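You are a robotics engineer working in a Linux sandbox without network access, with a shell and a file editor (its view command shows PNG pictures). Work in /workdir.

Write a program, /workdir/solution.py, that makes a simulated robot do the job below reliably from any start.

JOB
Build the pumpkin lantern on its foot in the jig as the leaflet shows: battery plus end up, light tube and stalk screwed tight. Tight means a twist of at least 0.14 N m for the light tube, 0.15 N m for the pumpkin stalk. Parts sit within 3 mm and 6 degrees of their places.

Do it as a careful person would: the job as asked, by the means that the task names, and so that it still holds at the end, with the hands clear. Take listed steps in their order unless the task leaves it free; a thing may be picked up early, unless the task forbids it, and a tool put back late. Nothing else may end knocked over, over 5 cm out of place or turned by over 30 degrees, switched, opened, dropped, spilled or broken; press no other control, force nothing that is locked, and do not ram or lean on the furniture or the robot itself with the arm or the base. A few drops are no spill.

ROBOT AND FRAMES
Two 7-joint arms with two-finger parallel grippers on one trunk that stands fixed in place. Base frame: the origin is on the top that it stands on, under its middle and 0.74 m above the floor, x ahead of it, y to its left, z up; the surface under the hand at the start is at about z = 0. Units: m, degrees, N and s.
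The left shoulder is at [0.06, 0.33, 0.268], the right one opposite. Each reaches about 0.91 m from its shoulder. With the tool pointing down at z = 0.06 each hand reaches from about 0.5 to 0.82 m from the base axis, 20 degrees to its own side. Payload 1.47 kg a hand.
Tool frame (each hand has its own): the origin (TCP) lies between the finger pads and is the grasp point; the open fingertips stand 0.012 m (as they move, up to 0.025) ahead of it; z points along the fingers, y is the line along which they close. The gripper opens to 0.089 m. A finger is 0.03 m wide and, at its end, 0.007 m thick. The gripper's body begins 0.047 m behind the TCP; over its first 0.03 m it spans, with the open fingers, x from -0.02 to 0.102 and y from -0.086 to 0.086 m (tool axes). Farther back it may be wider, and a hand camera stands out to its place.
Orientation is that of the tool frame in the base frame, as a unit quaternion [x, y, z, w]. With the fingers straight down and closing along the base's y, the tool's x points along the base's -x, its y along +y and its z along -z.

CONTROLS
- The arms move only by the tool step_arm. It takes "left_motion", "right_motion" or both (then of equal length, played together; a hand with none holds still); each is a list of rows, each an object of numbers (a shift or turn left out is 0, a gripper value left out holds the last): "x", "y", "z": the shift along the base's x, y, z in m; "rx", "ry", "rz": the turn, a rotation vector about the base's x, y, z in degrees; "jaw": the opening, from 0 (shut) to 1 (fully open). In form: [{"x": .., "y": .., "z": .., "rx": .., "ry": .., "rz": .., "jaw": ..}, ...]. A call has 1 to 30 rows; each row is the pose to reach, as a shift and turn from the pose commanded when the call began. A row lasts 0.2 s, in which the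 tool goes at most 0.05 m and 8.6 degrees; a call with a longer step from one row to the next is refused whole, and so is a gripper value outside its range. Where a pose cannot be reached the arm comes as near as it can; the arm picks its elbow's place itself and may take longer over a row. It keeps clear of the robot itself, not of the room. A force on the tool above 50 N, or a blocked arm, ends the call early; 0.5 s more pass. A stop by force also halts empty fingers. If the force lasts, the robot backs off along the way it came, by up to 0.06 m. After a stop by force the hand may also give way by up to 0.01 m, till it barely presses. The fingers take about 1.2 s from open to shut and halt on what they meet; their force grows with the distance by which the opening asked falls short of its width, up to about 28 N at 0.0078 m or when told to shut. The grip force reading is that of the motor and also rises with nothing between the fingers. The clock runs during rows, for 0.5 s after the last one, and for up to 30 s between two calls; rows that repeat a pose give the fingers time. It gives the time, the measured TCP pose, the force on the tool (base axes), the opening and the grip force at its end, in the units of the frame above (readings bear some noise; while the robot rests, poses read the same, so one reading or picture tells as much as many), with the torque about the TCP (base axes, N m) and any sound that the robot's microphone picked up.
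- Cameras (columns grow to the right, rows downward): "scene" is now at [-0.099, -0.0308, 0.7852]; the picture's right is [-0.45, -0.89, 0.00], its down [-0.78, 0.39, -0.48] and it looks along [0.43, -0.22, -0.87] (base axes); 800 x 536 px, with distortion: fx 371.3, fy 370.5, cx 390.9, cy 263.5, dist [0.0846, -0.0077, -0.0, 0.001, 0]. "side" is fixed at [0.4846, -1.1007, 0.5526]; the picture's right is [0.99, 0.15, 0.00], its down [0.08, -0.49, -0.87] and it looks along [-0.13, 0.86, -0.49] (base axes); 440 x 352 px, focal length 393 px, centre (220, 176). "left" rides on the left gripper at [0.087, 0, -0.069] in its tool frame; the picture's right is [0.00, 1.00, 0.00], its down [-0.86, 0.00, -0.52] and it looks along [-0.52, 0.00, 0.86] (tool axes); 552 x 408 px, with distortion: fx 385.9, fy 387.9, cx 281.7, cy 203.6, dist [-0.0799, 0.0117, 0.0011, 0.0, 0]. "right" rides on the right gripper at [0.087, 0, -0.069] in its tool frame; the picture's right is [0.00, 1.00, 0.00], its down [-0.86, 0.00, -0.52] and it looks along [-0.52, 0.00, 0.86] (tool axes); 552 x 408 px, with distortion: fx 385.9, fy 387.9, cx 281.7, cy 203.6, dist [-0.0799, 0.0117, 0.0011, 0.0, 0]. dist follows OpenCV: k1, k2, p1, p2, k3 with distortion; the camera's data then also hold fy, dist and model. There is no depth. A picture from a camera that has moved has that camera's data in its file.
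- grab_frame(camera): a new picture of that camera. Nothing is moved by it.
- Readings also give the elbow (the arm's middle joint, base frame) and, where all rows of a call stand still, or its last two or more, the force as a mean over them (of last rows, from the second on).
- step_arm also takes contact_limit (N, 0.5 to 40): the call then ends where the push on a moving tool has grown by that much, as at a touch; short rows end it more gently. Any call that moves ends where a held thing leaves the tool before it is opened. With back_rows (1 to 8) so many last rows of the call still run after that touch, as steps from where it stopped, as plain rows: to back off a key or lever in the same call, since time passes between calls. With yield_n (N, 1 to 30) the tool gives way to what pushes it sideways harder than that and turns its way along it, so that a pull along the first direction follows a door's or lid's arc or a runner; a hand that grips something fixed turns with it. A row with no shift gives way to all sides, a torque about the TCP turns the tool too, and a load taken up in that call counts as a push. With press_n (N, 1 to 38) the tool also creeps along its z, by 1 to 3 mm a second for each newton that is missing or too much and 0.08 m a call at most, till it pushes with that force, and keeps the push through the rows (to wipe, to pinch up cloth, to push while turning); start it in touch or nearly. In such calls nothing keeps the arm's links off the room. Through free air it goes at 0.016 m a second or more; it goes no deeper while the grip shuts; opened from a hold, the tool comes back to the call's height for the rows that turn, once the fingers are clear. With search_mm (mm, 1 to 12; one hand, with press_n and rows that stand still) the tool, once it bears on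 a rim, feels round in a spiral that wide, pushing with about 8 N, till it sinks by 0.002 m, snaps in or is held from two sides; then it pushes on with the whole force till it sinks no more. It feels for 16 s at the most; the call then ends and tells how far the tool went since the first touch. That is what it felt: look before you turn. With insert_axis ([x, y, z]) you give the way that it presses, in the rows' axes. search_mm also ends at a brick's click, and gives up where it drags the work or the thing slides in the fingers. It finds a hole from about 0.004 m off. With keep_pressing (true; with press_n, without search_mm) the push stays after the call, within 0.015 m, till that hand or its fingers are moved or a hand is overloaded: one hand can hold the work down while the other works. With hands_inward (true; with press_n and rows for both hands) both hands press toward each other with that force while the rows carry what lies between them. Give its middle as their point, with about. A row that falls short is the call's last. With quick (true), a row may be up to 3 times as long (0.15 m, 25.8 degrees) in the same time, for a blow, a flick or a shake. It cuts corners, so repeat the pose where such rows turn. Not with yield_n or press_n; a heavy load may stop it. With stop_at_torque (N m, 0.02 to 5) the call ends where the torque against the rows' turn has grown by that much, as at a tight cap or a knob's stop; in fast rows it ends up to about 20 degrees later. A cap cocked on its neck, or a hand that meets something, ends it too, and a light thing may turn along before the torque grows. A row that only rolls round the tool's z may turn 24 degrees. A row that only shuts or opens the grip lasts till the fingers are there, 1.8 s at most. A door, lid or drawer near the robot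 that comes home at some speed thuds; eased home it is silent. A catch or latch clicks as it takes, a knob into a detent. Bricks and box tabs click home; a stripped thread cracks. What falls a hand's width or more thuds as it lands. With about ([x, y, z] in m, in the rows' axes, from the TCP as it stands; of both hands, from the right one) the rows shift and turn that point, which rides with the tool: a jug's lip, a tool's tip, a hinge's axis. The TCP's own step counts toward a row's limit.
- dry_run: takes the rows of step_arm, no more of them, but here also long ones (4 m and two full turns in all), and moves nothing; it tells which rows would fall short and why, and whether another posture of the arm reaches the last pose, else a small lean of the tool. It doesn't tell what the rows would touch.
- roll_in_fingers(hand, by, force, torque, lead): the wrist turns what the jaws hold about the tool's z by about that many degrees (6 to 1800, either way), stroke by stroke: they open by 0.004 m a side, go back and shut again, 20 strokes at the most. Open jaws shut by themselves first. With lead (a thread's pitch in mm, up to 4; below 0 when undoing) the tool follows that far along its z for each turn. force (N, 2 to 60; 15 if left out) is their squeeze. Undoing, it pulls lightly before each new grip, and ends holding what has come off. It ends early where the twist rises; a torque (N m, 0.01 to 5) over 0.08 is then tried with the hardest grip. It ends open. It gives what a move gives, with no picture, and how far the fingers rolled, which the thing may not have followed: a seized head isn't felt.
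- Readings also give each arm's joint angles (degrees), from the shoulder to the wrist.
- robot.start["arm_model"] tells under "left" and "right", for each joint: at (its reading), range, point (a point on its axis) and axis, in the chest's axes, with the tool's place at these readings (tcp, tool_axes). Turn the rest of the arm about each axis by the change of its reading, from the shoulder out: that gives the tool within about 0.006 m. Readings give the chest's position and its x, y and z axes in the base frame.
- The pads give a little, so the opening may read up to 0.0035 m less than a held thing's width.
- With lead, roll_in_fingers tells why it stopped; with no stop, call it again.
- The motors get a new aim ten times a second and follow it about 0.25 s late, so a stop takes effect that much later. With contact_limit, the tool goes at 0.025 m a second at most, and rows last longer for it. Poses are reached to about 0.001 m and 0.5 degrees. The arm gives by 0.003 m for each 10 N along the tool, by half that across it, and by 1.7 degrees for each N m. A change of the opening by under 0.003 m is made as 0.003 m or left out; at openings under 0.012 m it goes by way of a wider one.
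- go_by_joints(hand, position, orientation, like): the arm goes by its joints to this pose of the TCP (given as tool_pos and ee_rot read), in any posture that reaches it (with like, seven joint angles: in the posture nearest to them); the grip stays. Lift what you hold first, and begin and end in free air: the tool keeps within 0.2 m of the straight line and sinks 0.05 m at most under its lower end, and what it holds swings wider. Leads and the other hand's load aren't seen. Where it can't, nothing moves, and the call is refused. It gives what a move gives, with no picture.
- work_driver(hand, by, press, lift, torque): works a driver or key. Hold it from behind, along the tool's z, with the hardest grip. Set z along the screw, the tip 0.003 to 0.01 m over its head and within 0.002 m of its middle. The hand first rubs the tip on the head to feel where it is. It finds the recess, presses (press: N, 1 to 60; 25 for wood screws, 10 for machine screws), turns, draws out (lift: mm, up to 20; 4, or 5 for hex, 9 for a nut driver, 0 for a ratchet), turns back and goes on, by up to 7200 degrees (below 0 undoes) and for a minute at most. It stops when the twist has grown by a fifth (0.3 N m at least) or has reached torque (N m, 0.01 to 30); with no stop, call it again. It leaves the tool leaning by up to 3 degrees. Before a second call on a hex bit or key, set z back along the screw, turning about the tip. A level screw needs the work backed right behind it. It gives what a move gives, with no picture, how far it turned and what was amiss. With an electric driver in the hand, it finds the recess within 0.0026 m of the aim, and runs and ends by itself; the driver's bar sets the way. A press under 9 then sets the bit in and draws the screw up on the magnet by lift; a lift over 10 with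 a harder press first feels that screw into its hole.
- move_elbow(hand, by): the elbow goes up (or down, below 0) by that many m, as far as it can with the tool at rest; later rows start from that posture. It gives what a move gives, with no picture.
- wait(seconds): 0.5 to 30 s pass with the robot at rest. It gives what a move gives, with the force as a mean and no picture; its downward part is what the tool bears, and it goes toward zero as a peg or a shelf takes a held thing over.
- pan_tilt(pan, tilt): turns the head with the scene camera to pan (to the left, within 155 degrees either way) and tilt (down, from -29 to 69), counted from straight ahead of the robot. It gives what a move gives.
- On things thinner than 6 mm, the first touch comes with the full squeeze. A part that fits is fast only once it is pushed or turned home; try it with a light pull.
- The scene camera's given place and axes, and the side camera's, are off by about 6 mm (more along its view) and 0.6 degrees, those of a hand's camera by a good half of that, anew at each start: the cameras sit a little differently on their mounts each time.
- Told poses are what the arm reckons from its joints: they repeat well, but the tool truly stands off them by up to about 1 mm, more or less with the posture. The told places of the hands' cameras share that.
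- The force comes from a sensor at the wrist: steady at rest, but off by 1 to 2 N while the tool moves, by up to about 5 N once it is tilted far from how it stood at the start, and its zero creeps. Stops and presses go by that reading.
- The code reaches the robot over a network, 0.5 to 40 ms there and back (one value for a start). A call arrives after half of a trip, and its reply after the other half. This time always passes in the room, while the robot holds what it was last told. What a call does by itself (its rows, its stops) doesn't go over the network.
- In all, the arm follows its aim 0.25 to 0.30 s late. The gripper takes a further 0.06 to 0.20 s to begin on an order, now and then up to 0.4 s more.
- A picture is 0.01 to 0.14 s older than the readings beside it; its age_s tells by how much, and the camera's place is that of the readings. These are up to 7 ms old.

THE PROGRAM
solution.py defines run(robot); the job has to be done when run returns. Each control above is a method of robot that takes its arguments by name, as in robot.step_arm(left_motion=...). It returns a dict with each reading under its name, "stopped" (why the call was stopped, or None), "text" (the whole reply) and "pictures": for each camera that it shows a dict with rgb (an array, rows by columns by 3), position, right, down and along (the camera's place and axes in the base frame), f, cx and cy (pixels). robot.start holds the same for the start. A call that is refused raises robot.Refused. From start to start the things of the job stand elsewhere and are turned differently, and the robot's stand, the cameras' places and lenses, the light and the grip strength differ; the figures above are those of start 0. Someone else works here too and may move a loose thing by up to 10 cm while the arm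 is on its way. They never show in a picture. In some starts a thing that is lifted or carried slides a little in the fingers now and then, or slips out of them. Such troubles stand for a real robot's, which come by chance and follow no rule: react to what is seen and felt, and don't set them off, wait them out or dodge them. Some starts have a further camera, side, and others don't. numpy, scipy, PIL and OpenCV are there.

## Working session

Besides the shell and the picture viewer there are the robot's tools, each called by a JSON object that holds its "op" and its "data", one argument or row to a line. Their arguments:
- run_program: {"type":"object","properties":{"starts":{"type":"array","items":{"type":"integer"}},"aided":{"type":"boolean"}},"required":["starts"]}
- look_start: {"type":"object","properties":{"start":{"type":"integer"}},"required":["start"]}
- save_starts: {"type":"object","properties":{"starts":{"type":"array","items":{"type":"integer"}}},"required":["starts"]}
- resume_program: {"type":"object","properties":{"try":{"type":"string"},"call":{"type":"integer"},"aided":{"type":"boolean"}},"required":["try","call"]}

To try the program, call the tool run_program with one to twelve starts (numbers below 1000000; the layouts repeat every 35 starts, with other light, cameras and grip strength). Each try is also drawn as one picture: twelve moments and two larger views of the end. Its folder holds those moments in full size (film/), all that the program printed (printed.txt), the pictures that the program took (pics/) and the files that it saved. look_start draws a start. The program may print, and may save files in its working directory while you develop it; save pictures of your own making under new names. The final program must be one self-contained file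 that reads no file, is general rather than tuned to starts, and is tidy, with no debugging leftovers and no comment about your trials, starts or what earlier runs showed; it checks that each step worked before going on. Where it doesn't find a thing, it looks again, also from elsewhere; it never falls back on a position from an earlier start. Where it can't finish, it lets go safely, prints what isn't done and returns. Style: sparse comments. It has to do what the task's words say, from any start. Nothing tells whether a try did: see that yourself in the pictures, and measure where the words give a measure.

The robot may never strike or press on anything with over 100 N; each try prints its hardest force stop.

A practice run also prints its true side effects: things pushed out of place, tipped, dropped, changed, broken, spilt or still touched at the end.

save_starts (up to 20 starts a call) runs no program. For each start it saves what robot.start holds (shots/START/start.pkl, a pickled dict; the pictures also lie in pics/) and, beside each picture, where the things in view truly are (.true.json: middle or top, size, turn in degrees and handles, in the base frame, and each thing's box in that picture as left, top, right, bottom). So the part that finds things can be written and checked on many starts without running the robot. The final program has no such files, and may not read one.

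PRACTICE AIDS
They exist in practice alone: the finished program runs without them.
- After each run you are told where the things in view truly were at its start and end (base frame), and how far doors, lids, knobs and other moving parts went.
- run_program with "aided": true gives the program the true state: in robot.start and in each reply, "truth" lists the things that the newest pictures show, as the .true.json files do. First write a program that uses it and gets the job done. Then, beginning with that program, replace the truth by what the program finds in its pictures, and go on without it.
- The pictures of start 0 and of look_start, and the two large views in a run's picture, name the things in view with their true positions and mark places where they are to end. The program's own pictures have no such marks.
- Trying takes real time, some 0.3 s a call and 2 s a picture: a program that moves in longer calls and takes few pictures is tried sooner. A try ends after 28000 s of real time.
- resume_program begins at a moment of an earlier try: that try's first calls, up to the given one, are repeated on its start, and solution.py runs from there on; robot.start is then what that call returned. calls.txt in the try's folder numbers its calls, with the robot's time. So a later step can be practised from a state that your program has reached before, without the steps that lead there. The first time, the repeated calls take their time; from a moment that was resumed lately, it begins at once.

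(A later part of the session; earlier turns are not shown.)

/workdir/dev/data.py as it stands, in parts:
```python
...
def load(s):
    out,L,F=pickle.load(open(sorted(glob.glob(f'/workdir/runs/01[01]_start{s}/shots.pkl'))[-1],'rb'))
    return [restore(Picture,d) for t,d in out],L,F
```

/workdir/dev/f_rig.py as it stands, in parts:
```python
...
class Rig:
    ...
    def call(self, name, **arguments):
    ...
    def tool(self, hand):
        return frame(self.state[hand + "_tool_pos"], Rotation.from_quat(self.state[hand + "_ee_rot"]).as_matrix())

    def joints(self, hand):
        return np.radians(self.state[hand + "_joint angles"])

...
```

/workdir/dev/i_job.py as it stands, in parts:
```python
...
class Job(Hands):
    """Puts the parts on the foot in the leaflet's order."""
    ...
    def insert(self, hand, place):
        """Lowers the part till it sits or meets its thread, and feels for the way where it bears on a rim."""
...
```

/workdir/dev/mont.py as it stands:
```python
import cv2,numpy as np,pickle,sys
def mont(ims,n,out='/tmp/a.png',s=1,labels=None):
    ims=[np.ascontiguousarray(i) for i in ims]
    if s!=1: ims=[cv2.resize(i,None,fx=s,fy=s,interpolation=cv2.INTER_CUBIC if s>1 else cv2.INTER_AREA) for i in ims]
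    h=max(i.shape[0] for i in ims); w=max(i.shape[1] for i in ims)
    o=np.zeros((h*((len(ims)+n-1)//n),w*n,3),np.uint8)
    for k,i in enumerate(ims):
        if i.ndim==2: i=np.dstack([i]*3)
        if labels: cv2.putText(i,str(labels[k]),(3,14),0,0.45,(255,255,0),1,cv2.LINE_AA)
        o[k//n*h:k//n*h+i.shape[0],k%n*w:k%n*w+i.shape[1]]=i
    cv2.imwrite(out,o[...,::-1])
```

View /workdir/runs/018_start0/film.png

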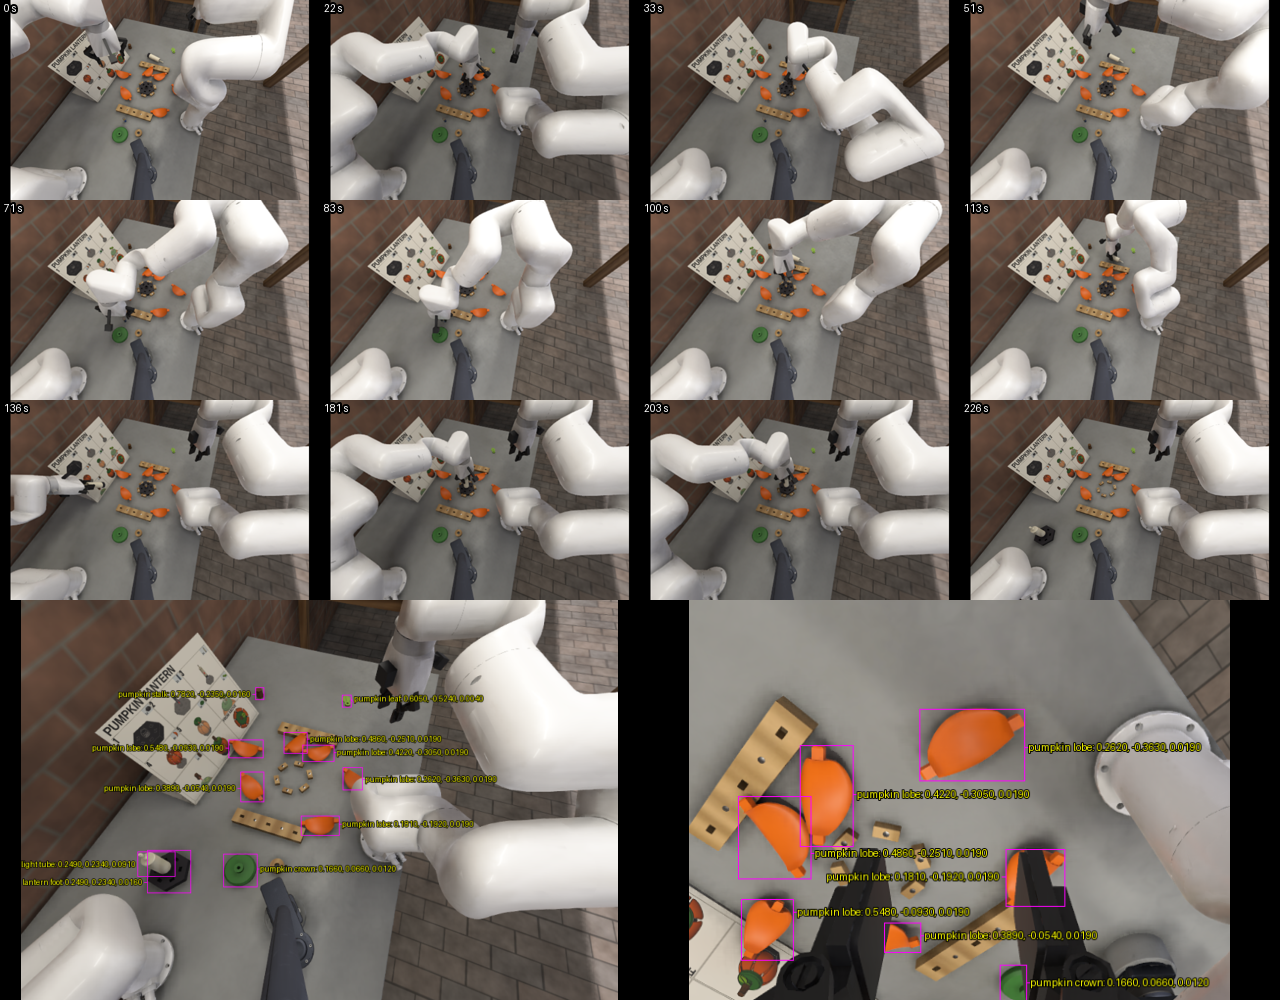

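```bash
cd /workdir/dev; python3 off.py 018_start0 183 6 | head -3; grep -v "grip\|forces\|posture" ../runs/018_start3/log.txt | sed 's/\["[a-z]* joints allow[^]]*\]"//' | cut -c1-190 | head -70
```

```text
battery [ 0.37 -0.19  0.03] q0.67 s1.00 True 0
stalk [ 0.78 -0.23  0.01] q0.97 s1.00 False 0
lobe [ 0.26 -0.36  0.02] q0.97 s1.00 False 0
[23] cal left 5 0.9389438943894389 [ 0.98 -1.74 -2.39] [-0.1  -0.32 -0.08] [ 375.42 -189.96    0.01] 15.060251511763857
[47] cal right 5 0.9700499168053245 [ 0.45 -3.3   0.59] [-0.45  0.01 -0.06] [ 374.73 -189.54   -0.07] 15.653790724115602
[59] === add battery 11
[74] pick battery right q0.72 d1.8 a0.0 tilt0 w0.014 True [ 0.4  -0.06  0.02]
[83] held battery right right q0.74 s0.84 [-0.27 -0.69 -0.13] [ 1.15 -0.73  0.77]
[88] down right [-0.27  0.9  26.8 ] F [-0.3 -0.3  0.7] M [ 0.04 -0.01  0.  ] 0.0136 , 'stopped in row 3 (right hand): the force on the tool changed by as much as was asked; the commanded pos
[93] stopped step_arm stopped in row 5 (right hand): it sank and bears again, or is held from two sides; the commanded pose is now the measured one
[93] felt right [ 0.33 -0.66  2.7 ] F [-0.4 -0.1  1.2] M [-0.01  0.    0.  ] 0.0136 , 'the right tool went since the first touch: [-0.0008, -0.0009, -0.0279]', 'stopped in row 5 (right hand)
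[94] down right [ 0.64  0.02 -1.4 ] F [-1.8 -1.   5.5] M [0.   0.06 0.01] 0.0136 ]
[102] review [('battery', 0.85)]
[102] === add light tube 10
[112] pick light tube right q0.82 d2.9 a0.4 tilt0 w0.032 False [ 0.35 -0.37  0.02]
[126] held light tube left right q0.87 s0.99 [-0.33 -1.22 -0.98] [-0.11 -0.38 -0.18]
[128] held light tube left right q0.85 s0.99 [-0.32 -1.11 -0.96] [-0.11 -0.38 -0.16]
[140] held light tube left left q0.51 s0.92 [-4.81  2.52 -0.14] [  0.01 -23.6   17.46]
[145] down left [0.12 0.12 3.67] F [-0.4  0.6 -0.8] M [-0.09 -0.02  0.03] 0.032 ]
[145] recentre (np.float64(0.0054928832174064015), np.float64(23.355541309621724))
[150] stopped roll_in_fingers the jaws are shut, and hold nothing
[150] roll left [ -0.06   0.75 118.99] F [-0.5  0.5 -0.1] M [-0.07 -0.05 -0.01] 0.0 ['fingers rolled: 0.0', 'strokes: 0', 'stopped: the jaws are shut, and hold nothing']
[158] proud -4.871771612438625 True False
[164] review [('battery', 1.0), ('light tube', 0.18)]
[168] review [('light tube', 0.14)]
[172] review [('light tube', 0.25)]
[172] TROUBLE add not in its place: light tube | review:1824 < add:1849
[173] === add light tube 9
[192] pick light tube left q0.85 d0.7 a0.5 tilt30 w0.032 False [ 0.21 -0.19  0.02]
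[210] held light tube right left q0.86 s0.98 [ 0.55  0.95 -2.28] [-0.59  3.36  1.07]
[212] held light tube right left q0.81 s0.95 [ 2.09 -0.1   0.76] [ 0.76 -0.07  0.14]
[224] held light tube right right q0.68 s0.99 [-0.98  0.08 -0.79] [-0.02  0.37 -1.8 ]
[228] down right [0.08 0.59 5.49] F [-0.7 -1.6  0.5] M [-0.04  0.03  0.  ] 0.0316 , 'stopped in row 4 (right hand): the force on the tool changed by as much as was asked; the commanded pose 
[280] roll right [  0.57  -1.77 117.36] F [ 0.2 -0.2  0.2] M [0.02 0.03 0.  ] 0.0472 ['fingers rolled: 720.0', 'strokes: 5']
[318] stopped roll_in_fingers the twist at the wrist rose to the torque asked for
[318] roll right [ -0.2   -0.98 116.56] F [ 0.3 -0.3  0.2] M [0.05 0.06 0.  ] 0.0472 ['fingers rolled: 358.0', 'strokes: 4', 'stopped: the twist at the wrist rose to the torque asked for']
[325] proud -0.09362439473734052 True False
[331] review [('battery', 1.0), ('light tube', 0.42)]
[335] review [('light tube', 0.99)]
[356] cal right 5 0.9684684684684685 [ 1.42 -2.45  0.35] [-0.26 -0.18  0.1 ] [ 374.8  -189.55   -0.05] -42.60506096492265
[381] cal left 5 0.9317180616740088 [ 0.9  -2.57 -2.08] [-0.27 -0.27 -0.15] [ 375.39 -190.03   -0.02] -42.90107690732309
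[381] === add lobe 9
[396] pick lobe right q0.81 d0.5 a1.1 tilt11 w0.012 False [ 0.43 -0.28  0.02]
[409] held lobe left right q0.92 s0.72 [ 1.98  1.24 -1.12] [0.39 0.87 0.86]
[411] held lobe left right q0.87 s0.73 [-0.13  0.97 -0.68] [-0.65  0.92 -0.06]
[423] held lobe left left q0.80 s0.73 [-2.21 -0.04  1.16] [-0.22  0.57 -0.23]
[431] down left [ 0.09  0.02 -0.24] F [-1.2  1.7  5.3] M [-0.02  0.06 -0.02] 0.012 ]
[434] === add lobe 8
[449] pick lobe right q0.87 d0.8 a0.2 tilt11 w0.012 False [ 0.48 -0.12  0.02]
[462] held lobe left right q0.95 s0.58 [ 0.94  1.3  -0.61] [0.73 0.7  1.1 ]
[464] held lobe left right q0.92 s0.55 [-0.45  1.27 -0.14] [0.71 0.61 0.74]
[477] held lobe left left q0.77 s0.75 [-1.27  0.28  1.54] [-0.18  0.51  0.18]
[484] down left [ 0.56  0.05 -0.49] F [-1.5  1.4  4.4] M [ 0.01  0.04 -0.03] 0.012 ]
[487] === add lobe 7
[502] pick lobe right q0.88 d1.5 a0.7 tilt11 w0.012 False [ 0.34 -0.07  0.02]
[518] held lobe left right q0.91 s0.58 [-0.44  1.16  0.48] [0.34 0.12 1.09]
[520] held lobe left right q0.89 s0.55 [1.34 0.72 0.78] [0.29 1.61 1.58]
[533] held lobe left left q0.90 s0.77 [-2.95 -0.91  3.38] [0.08 0.86 0.33]
[541] down left [-0.47  1.18 -0.25] F [-0.8  1.6  4.4] M [ 0.02 -0.04  0.  ] 0.012 ]
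[544] === add lobe 6
[557] pick lobe right q0.91 d0.1 a0.2 tilt11 w0.012 False [ 0.49 -0.46  0.02]
[570] held lobe left right q0.94 s0.72 [ 2.31  0.9  -1.44] [0.25 1.09 1.15]
[572] held lobe left right q0.89 s0.73 [-0.52  1.14 -0.76] [-0.06  0.43  0.37]
[587] held lobe left left q0.88 s0.75 [-1.76  0.33  2.53] [-0.64  0.25 -0.  ]
[595] down left [ 0.01  0.16 -0.54] F [-0.9  0.9  4.1] M [0.01 0.   0.  ] 0.012 ]
[597] === add lobe 5
[612] pick lobe right q0.90 d1.6 a1.1 tilt11 w0.012 False [ 0.5  -0.21  0.02]
[625] held lobe left right q0.94 s0.59 [ 2.58  1.17 -0.82] [0.53 0.75 0.77]
[628] held lobe left right q0.91 s0.54 [ 0.77  0.88 -0.48] [-0.38  0.9   0.12]
[642] held lobe left left q0.91 s0.75 [-2.67 -0.87  3.15] [-0.42  1.44 -0.35]
[650] down left [-1.17  1.59 13.03] F [-0.4  0.5  0.7] M [-0.09 -0.06  0.  ] 0.012 , 'stopped in row 6 (left hand): the force on the tool changed by as much as was asked; the commanded pose 
[652] down left [-0.23  1.27 12.52] F [-0.3  0.6  0.6] M [-0.08 -0.05  0.  ] 0.012 , 'stopped in row 4 (left hand): the force on the tool changed by as much as was asked; the commanded pose 
[654] down left [-0.33  0.46 12.22] F [-0.1  0.5  0.8] M [-0.1  -0.06 -0.01] 0.012 , 'stopped in row 5 (left hand): the force on the tool changed by as much as was asked; the commanded pose 
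```

View /tmp/a.png

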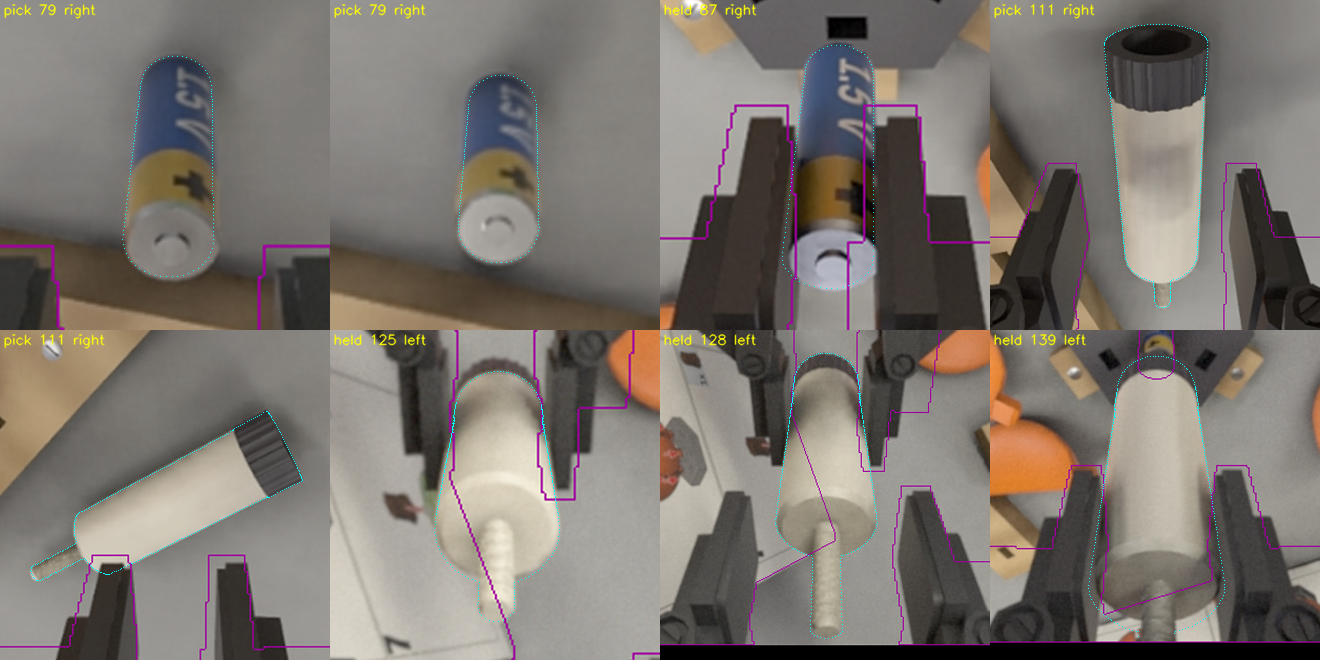

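```bash
cd /workdir/dev; python3 off.py 018_start3 172 4 | head -1; cp /tmp/a.png /tmp/b.png; grep -v "grip\|forces\|posture" ../runs/018_start3/log.txt | sed 's/\["[a-z]* joints allow[^]]*\]"//' | cut -c1-150 | sed -n '71,92p'; echo; grep -v "grip\|forces\|posture\|held lobe . *[a-z]* right q" ../runs/018_start4/log.txt | sed 's/\["[a-z]* joints allow[^]]*\]"//' | cut -c1-130 | head -75; python3 off.py 018_start4 | head -1
```

```text
battery [ 0.37 -0.19  0.03] q0.72 s1.00 True 0
[657] down left [-1.52 -0.1  12.43] F [-0.2  0.1  0.9] M [-0.07 -0.06 -0.01] 0.012 , 'stopped in row 5 (left hand): the force on the tool changed by a
[659] down left [ 1.78 -0.47 12.03] F [-0.2  0.3  1. ] M [-0.04 -0.07 -0.01] 0.0124 , 'stopped in row 5 (left hand): the force on the tool changed by 
[662] down left [-1.44  1.4  11.62] F [-0.2  0.2  1.1] M [-0.06 -0.01  0.  ] 0.0124 , 'stopped in row 5 (left hand): the force on the tool changed by 
[664] down left [ 0.17 -2.4  11.74] F [-0.5  0.5  1.2] M [-0.04 -0.06  0.  ] 0.0124 , 'stopped in row 5 (left hand): the force on the tool changed by 
[667] down left [ 1.93  2.11 11.23] F [-0.1  0.4  1.1] M [ 0.   -0.08  0.  ] 0.0124 , 'stopped in row 5 (left hand): the force on the tool changed by 
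[670] down left [-2.85 -0.22 11.32] F [-0.4  0.3  0.6] M [-0.06 -0.04  0.  ] 0.0124 , 'stopped in row 5 (left hand): the force on the tool changed by 
[672] down left [ 2.1  -2.49 10.84] F [-0.1  0.5  0.5] M [-0.04 -0.05  0.  ] 0.012 , 'stopped in row 5 (left hand): the force on the tool changed by a
[675] down left [-0.41  2.81 -2.47] F [-0.9  0.4  1.2] M [-0.03 -0.03  0.  ] 0.012 ]
[678] === add lobe 4
[696] pick lobe right q0.92 d1.4 a0.6 tilt9 w0.012 False [ 0.79 -0.39  0.02]
[705] refused right it found no way there; nothing moved [ 15.  14.  -4. 108. -55.   1.  49.] [[  23.  -11.   -0.  139. -109.  -53.   66.]
 [  22.    4.   -1.  154.  -86.  -50.   28.]]
[716] held lobe left right q0.85 s1.00 [ 1.19  1.54 -0.26] [-0.14 -0.2   0.9 ]
[718] held lobe left right q0.85 s1.00 [0.55 1.46 0.  ] [-0.55  0.35  0.47]
[736] held lobe left left q0.91 s0.78 [ 1.19 -0.3   1.11] [-0.5  -0.5  -0.26]
[744] down left [ 0.2   0.58 -0.78] F [-1.2  0.2  3.4] M [-0.02 -0.04 -0.01] 0.012 ]
[749] review [('lobe', 0.88), ('light tube', 0.48), ('lobe', 0.81), ('lobe', 0.94), ('lobe', 0.93), ('lobe', 0.91), ('battery', 1.0), ('lobe', 0.69)]
[755] review [('light tube', 0.46)]
[760] review [('light tube', 0.46)]
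[760] TROUBLE add not in its place: light tube | review:1824 < add:1849
[760] === add light tube 3
[825] TROUBLE add no loose light tube was found | fetch:1664 < add:1839

[22] cal right 5 0.9672131147540983 [-2.31  0.46 -1.5 ] [ 0.16  0.3  -0.09] [ 330.   -199.61   -0.02] 30.29355664268209
[48] cal left 5 0.9878682842287695 [-3.8   0.09 -1.99] [-0.06 -0.06 -0.15] [ 330.27 -199.38   -0.15] 29.983208574952506
[71] === add battery 11
[80] pick battery left q0.59 d3.9 a0.0 tilt0 w0.014 True [0.36 0.22 0.02]
[90] held battery left left q0.85 s1.00 [-0.38 -0.16 -1.24] [-0.49 -0.24 -0.3 ]
[96] down left [-0.63 -0.36 23.68] F [-0.1  0.3 -0.3] M [-0.07 -0.01 -0.01] 0.014 , 'stopped in row 5 (left hand): the force on th
[107] stopped step_arm stopped in row 5 (left hand): it sank and bears again, or is held from two sides; the commanded pose is now
[107] felt left [-2.47 -1.    1.97] F [ 0.3 -0.8 -0.5] M [-0.09 -0.14  0.  ] 0.014 , 'the left tool went since the first touch: [-
[108] down left [-0.68 -3.37 -2.12] F [ 2. -3.  0.] M [-0.17 -0.13  0.  ] 0.014 ]
[115] review [('battery', 0.87)]
[115] === add light tube 10
[128] pick light tube right q0.81 d1.7 a0.1 tilt0 w0.032 False [ 0.41 -0.57  0.02]
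[134] refused right it found no way there; nothing moved [-36.   1.   3. 136.   0.  43. 106.] [[  27.    4.    0.  136.   72.   41
[134] refused right it found no way there; nothing moved [-36.   1.   3. 136.   0.  43. 106.] [[  27.    4.    0.  136.   72.   41
[134] refused right it found no way there; nothing moved [-36.   1.   3. 136.   0.  43. 106.] [[  27.    4.    0.  136.   72.   41
[138] held light tube right right q0.88 s0.98 [ 0.26 -1.01  1.08] [ 0.37 -0.12  0.38]
[153] pick light tube right q0.82 d0.8 a0.2 tilt0 w0.032 False [ 0.43 -0.62  0.02]
[163] refused right it found no way there; nothing moved [-25. -10.  -1. 126. -33.   3.  62.] [[-18. -29.   3. 126. -67. -39.  27.
 [  9.  41.  -1. 122. -88. -69.  19.]]
[163] refused right it found no way there; nothing moved [-25. -10.  -1. 126. -33.   3.  62.] [[  4.  24. -18. 111. -66. -74.  18.
 [  9.  41.  -1. 122. -88. -69.  19.]]
[163] refused right it found no way there; nothing moved [-25. -10.  -1. 126. -33.   3.  62.] [[-54. -63.  -2. 137. -25.  -2.  58.
 [  9.  41.  -1. 122. -88. -69.  19.]]
[167] held light tube right right q0.85 s0.93 [ 0.63 -1.35  0.14] [ 0.75 -0.4   0.25]
[183] pick light tube right q0.76 d1.2 a0.6 tilt0 w0.032 False [ 0.52 -0.59  0.01]
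[195] refused right it found no way there; nothing moved [-23.   7.  -6. 103. -39.  -7.  44.] [[-20.  -3. -12.  90. -81. -61.  29.
 [  9.  41.  -1. 122. -88. -69.  19.]]
[195] refused right it found no way there; nothing moved [-23.   7.  -6. 103. -39.  -7.  44.] [[ -6.   1. -30. 110. -61. -51.  62.
 [  9.  41.  -1. 122. -88. -69.  19.]]
[204] held light tube left right q0.81 s0.99 [1.31 1.12 1.57] [-0.31  3.87  0.92]
[207] held light tube left right q0.85 s0.97 [ 0.47  1.05 -0.59] [-1.43  0.16  0.78]
[221] held light tube left left q0.86 s0.98 [ 0.49 -0.19  0.43] [ 0.07  0.43 -3.65]
[227] down left [-0.47 -1.46 13.17] F [0.2 0.2 0.2] M [-0.07  0.   -0.01] 0.032 , 'stopped in row 4 (left hand): the force on the 
[233] stopped step_arm stopped in row 5 (left hand): it sank and bears again, or is held from two sides; the commanded pose is now
[233] felt left [-0.48 -0.42 23.67] F [-0.7  0.4  0.9] M [-0.07 -0.08  0.  ] 0.032 , 'the left tool went since the first touch: [-
[234] down left [-0.11  0.41  5.17] F [-1.   1.5  3.6] M [ 0.01 -0.03  0.  ] 0.032 ]
[286] roll left [  0.01  -0.89 117.65] F [-0.2  0.2  0. ] M [-0.04 -0.03  0.  ] 0.0476 ['fingers rolled: 720.0', 'strokes: 6']
[324] stopped roll_in_fingers the twist at the wrist rose to the torque asked for
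[324] roll left [  0.41  -1.99 118.95] F [-0.2  0.3  0.1] M [-0.05 -0.03 -0.01] 0.0476 ['fingers rolled: 363.0', 'strokes: 5', 'st
[332] proud -0.8116352225089329 True False
[338] review [('battery', 1.0), ('light tube', 0.99)]
[361] cal left 5 0.9767981438515081 [-3.02  0.96 -2.37] [ 0.12 -0.21 -0.12] [ 330.03 -199.93   -0.03] -89.00623383961964
[384] cal right 5 0.9556541019955654 [-0.79  1.32 -1.63] [ 0.34 -0.02 -0.1 ] [ 329.79 -199.71   -0.02] -88.66731751838238
[384] === add lobe 9
[394] pick lobe right q0.92 d0.4 a0.3 tilt1 w0.012 False [ 0.47 -0.26  0.02]
[426] held lobe left left q0.91 s0.73 [ 0.1   0.57 -0.55] [-0.61  0.19 -0.36]
[434] down left [0.42 0.87 0.04] F [-0.5  1.   4.1] M [0.04 0.06 0.01] 0.012 ]
[438] === add lobe 8
[453] pick lobe left q0.88 d1.8 a0.8 tilt9 w0.012 False [ 0.2  -0.26  0.02]
[470] held lobe right left q0.91 s1.00 [ 0.87 -0.02  0.43] [ 0.15 -0.55  1.09]
[472] held lobe right left q0.88 s1.00 [ 0.27 -0.16  0.78] [ 0.27 -0.3   1.42]
[493] down right [ 0.54  0.85 -0.71] F [-1.8 -0.5  5.7] M [-0.01  0.07  0.01] 0.012 ]
[496] === add lobe 7
[506] pick lobe right q0.77 d1.1 a0.4 tilt11 w0.012 False [ 0.29 -0.08  0.02]
[535] held lobe left left q0.84 s0.73 [-1.43  0.27  0.22] [ 0.09  0.43 -0.01]
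[543] down left [ 0.35 -0.2   0.06] F [-0.9  1.5  4.7] M [ 0.17  0.08 -0.01] 0.012 ]
[547] === add lobe 6
[561] pick lobe right q0.89 d0.4 a0.6 tilt11 w0.06 False [ 0.38 -0.09  0.02]
[595] held lobe left left q0.82 s0.73 [ 0.31 -0.09 -0.19] [0.05 0.17 0.31]
[603] down left [-0.7   0.13  0.12] F [-0.9  2.   5.5] M [ 0.09  0.05 -0.01] 0.012 ]
[606] === add lobe 5
[620] pick lobe right q0.91 d0.7 a0.1 tilt11 w0.012 False [0.19 0.05 0.02]
[653] held lobe left left q0.86 s0.73 [-0.18  0.1   0.45] [ 0.02 -0.03  0.41]
[662] down left [-0.29 -0.19  0.11] F [-0.2  0.1  3. ] M [-0.03 -0.06  0.  ] 0.012 ]
[665] === add lobe 4
[679] pick lobe right q0.91 d1.5 a1.6 tilt9 w0.012 False [0.14 0.17 0.02]
[712] held lobe left left q0.44 s1.00 [ 6.7  -0.21  9.51] [ 0.55 11.52 -0.24]
[714] early left [ 15.59 -25.61 177.62] F [0.8 1.5 0.2] M [-0.07 -0.06  0.03] 0.0124 , 'stopped in row 3 (left hand): the force on
[714] TROUBLE add the lobe met something above its place | bring:1726 < add:1840
[716] === add lobe 4
[718] held lobe left left q0.17 s1.00 [ 3.62  0.27 -1.12] [-0.78 -2.38  0.06]
[718] TROUBLE add the lobe is not seen in the left hand | measure:1545 < examine:1551 < bring:1718 < add:1840
[718] === add lobe 4
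[720] held lobe left left q0.18 s1.00 [ 3.69  0.27 -1.1 ] [-0.67 -2.65  0.15]
[720] TROUBLE add the lobe is not seen in the left hand | measure:1545 < examine:1551 < bring:1718 < add:1840
lobe [ 0.33 -0.15  0.06] q0.89 s1.00 True 0
```

View /tmp/b.png

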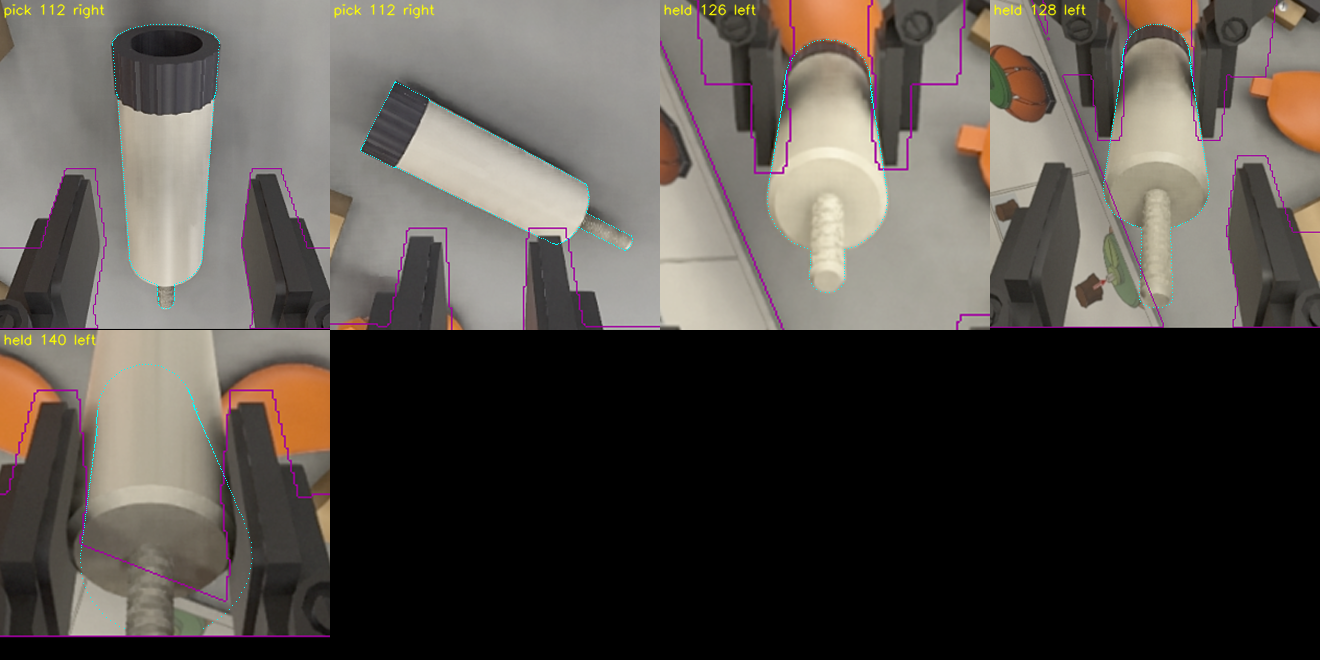

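View /tmp/a.png

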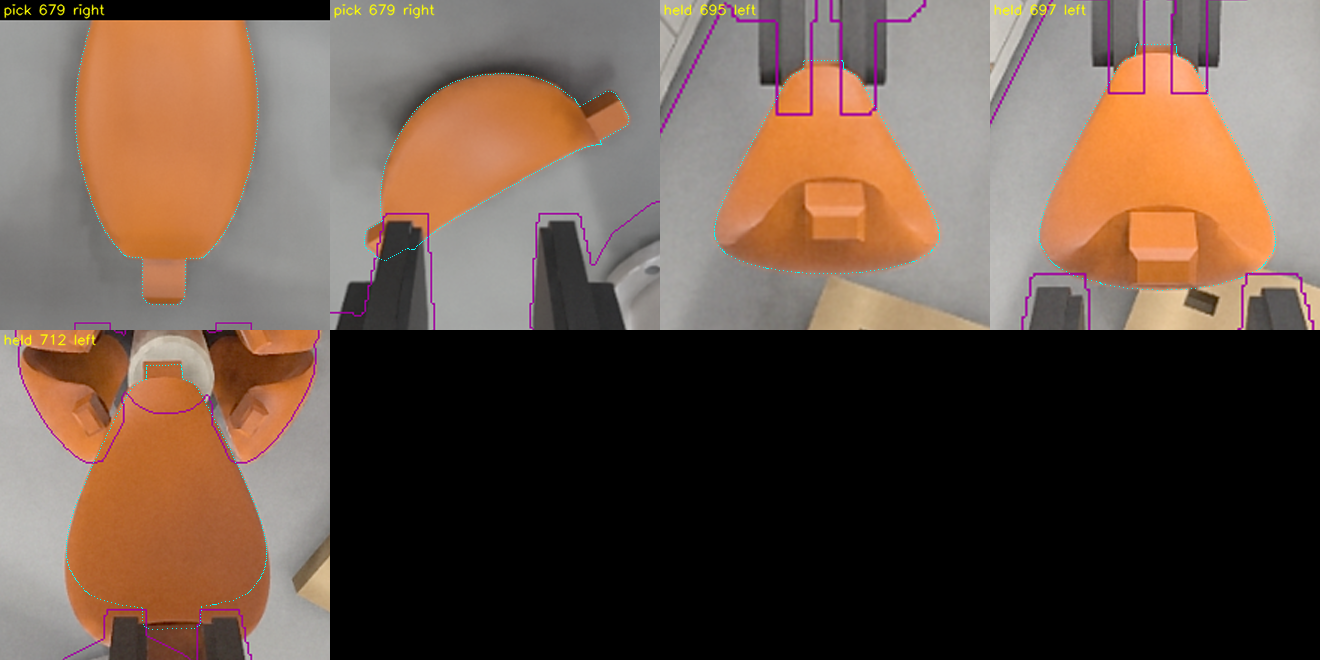

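```bash
cd /workdir; awk '$2>150 && $2<168' runs/018_start4/calls.txt; grep -A1 refused runs/018_start4/log.txt | head -8; cat > solution.py <<'EOF'
import sys; sys.path.insert(0,'/workdir/dev')
from i_job import *
import pickle
def run(robot):
    st=dict(robot.start); s0=pickle.load(open('/workdir/shots/4/start.pkl','rb')); st['arm_model']=s0['arm_model']; st['pictures']=s0['pictures']
    class C:
        start=st; Refused=robot.Refused
        def __getattr__(s,k): return getattr(robot,k)
    j=Job(C()); h='right'; arm=j.arms[h]
    print(np.degrees(j.joints(h)),np.degrees(j.joints('left')))
    def go(q,like=True):
        T=arm.tool(np.radians(q))[0]
        try:
            j.call("go_by_joints",hand=h,position=T[:3,3].tolist(),orientation=Rotation.from_matrix(T[:3,:3]).as_quat().tolist(),like=list(map(float,q)))
            print('ok',np.round(q),np.degrees(j.joints(h)).round(),T[:3,3]); return True
        except robot.Refused as e:
            print('REF',np.round(q),T[:3,3],e); return False
    goal=np.array([9,41,-1,122,-88,-69,19.])
    a=np.degrees(j.joints(h))
    for w in ([-18,-29,3,126,-67,-39,27.],goal):
        for s in (0.1,0.2,0.35,0.5,0.65,0.8,1): go(a+s*(np.array(w)-a))
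        a=np.array(w)
EOF
```

```text
100 151.1 s go_by_joints
101 152.2 s step_arm
102 153.3 s wait
103 153.3 s grab_frame
104 154.3 s step_arm
105 155.9 s step_arm
106 157.1 s step_arm
107 158.9 s step_arm
108 163.3 s go_by_joints
109 165.6 s go_by_joints
110 166.6 s wait
111 166.7 s grab_frame
[134] refused right it found no way there; nothing moved [-36.   1.   3. 136.   0.  43. 106.] [[  27.    4.    0.  136.   72.   41. -120.]]
[134] refused right it found no way there; nothing moved [-36.   1.   3. 136.   0.  43. 106.] [[  27.    4.    0.  136.   72.   41. -120.]]
[134] refused right it found no way there; nothing moved [-36.   1.   3. 136.   0.  43. 106.] [[  27.    4.    0.  136.   72.   41. -120.]]
[138] held light tube right right q0.88 s0.98 [ 0.26 -1.01  1.08] [ 0.37 -0.12  0.38]
--
[163] refused right it found no way there; nothing moved [-25. -10.  -1. 126. -33.   3.  62.] [[-18. -29.   3. 126. -67. -39.  27.]
 [  9.  41.  -1. 122. -88. -69.  19.]]
[163] refused right it found no way there; nothing moved [-25. -10.  -1. 126. -33.   3.  62.] [[  4.  24. -18. 111. -66. -74.  18.]
```

{"op": "resume_program", "data": {
  "try": "018_start4",
  "call": 108
}}

```text
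start 4: the program ran to its end; ended at 176 s after 14 calls; force stops 0; side effects: pk light is still touched; picture: runs/019_start4/film.png
truly, at the start (base frame, m): battery middle [0.359, 0.215, 0.025], turned 6.0 degrees; pumpkin lobe middle [0.192, 0.048, 0.019], turned -19.0 degrees; pumpkin lobe middle [0.141, 0.166, 0.019], turned 11.0 degrees; pumpkin lobe middle [0.472, -0.256, 0.019], turned -75.0 degrees; pumpkin lobe middle [0.289, -0.082, 0.019], turned -19.0 degrees; pumpkin lobe middle [0.198, -0.261, 0.019], turned 68.0 degrees; pumpkin lobe middle [0.384, -0.094, 0.019], turned -80.0 degrees; pumpkin crown middle [0.492, 0.124, 0.012], turned 125.0 degrees; pumpkin leaf middle [0.394, -0.459, 0.004], turned 25.0 degrees; light tube middle [0.398, -0.574, 0.016], turned -49.0 degrees; pumpkin stalk middle [0.22, -0.485, 0.016], turned 54.0 degrees; lantern foot middle [0.33, -0.2, 0.016], turned -90.0 degrees; lantern leaflet middle [0.653, -0.193, 0.133], turned -87.0 degrees
truly, at the end (base frame, m): battery middle [0.33, -0.199, 0.029], turned -54.0 degrees; pumpkin lobe middle [0.192, 0.048, 0.019], turned -19.0 degrees; pumpkin lobe middle [0.141, 0.166, 0.019], turned 11.0 degrees; pumpkin lobe middle [0.472, -0.256, 0.019], turned -75.0 degrees; pumpkin lobe middle [0.289, -0.082, 0.019], turned -19.0 degrees; pumpkin lobe middle [0.198, -0.261, 0.019], turned 68.0 degrees; pumpkin lobe middle [0.384, -0.094, 0.019], turned -80.0 degrees; pumpkin crown middle [0.492, 0.124, 0.012], turned 125.0 degrees; pumpkin leaf middle [0.394, -0.459, 0.004], turned 25.0 degrees; light tube middle [0.441, 0.007, 0.151], turned 171.0 degrees; pumpkin stalk middle [0.22, -0.485, 0.016], turned 54.0 degrees; lantern foot middle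 [0.33, -0.199, 0.016], turned -90.0 degrees; lantern leaflet middle [0.653, -0.193, 0.133], turned -87.0 degrees
[-23.8  -9.3  -2.  125.2 -32.7   3.5  61.6] [ -23.6  -51.1    0.1  145.     0.3   86.  -113.7]
ok [-23. -11.  -2. 125. -36.  -1.  58.] [-24. -11.  -1. 125. -36.  -1.  58.] [ 0.61 -0.53  0.46]
ok [-23. -13.  -1. 125. -40.  -5.  55.] [-21. -13.  -2. 126. -38.  -5.  53.] [ 0.62 -0.51  0.49]
ok [-22. -16.  -0. 125. -45. -11.  49.] [-22. -16.  -0. 126. -44. -11.  49.] [ 0.61 -0.46  0.53]
ok [-21. -19.   0. 126. -50. -18.  44.] [-19. -19.  -1. 126. -49. -18.  43.] [ 0.6  -0.41  0.57]
ok [-20. -22.   1. 126. -55. -24.  39.] [-22. -22.   3. 126. -56. -25.  40.] [ 0.58 -0.36  0.6 ]
ok [-19. -25.   2. 126. -60. -30.  34.] [-20. -25.   2. 125. -62. -31.  36.] [ 0.55 -0.31  0.63]
ok [-18. -29.   3. 126. -67. -39.  27.] [-18. -29.   3. 126. -67. -39.  27.] [ 0.51 -0.24  0.64]
ok [-15. -22.   3. 126. -69. -42.  26.] [-15. -22.   2. 126. -68. -42.  25.] [ 0.53 -0.22  0.6 ]
ok [-13. -15.   2. 125. -71. -45.  25.] [-13. -15.   2. 126. -71. -45.  25.] [ 0.55 -0.2   0.54]
ok [ -9.  -4.   2. 125. -74. -50.  24.] [-10.  -4.   3. 125. -74. -50.  24.] [ 0.57 -0.16  0.46]
ok [ -4.   6.   1. 124. -78. -54.  23.] [ -8.   6.   5. 124. -78. -54.  22.] [ 0.57 -0.12  0.38]
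ok [ -0.  16.   0. 123. -81. -58.  22.] [ -1.  17.   1. 123. -81. -58.  22.] [ 0.55 -0.08  0.3 ]
ok [  4.  27.  -0. 123. -84. -63.  21.] [  3.  27.   1. 123. -84. -63.  20.] [ 0.51 -0.05  0.22]
ok [  9.  41.  -1. 122. -88. -69.  19.] [  9.  41.  -1. 122. -88. -69.  19.] [ 0.44 -0.02  0.13]
```

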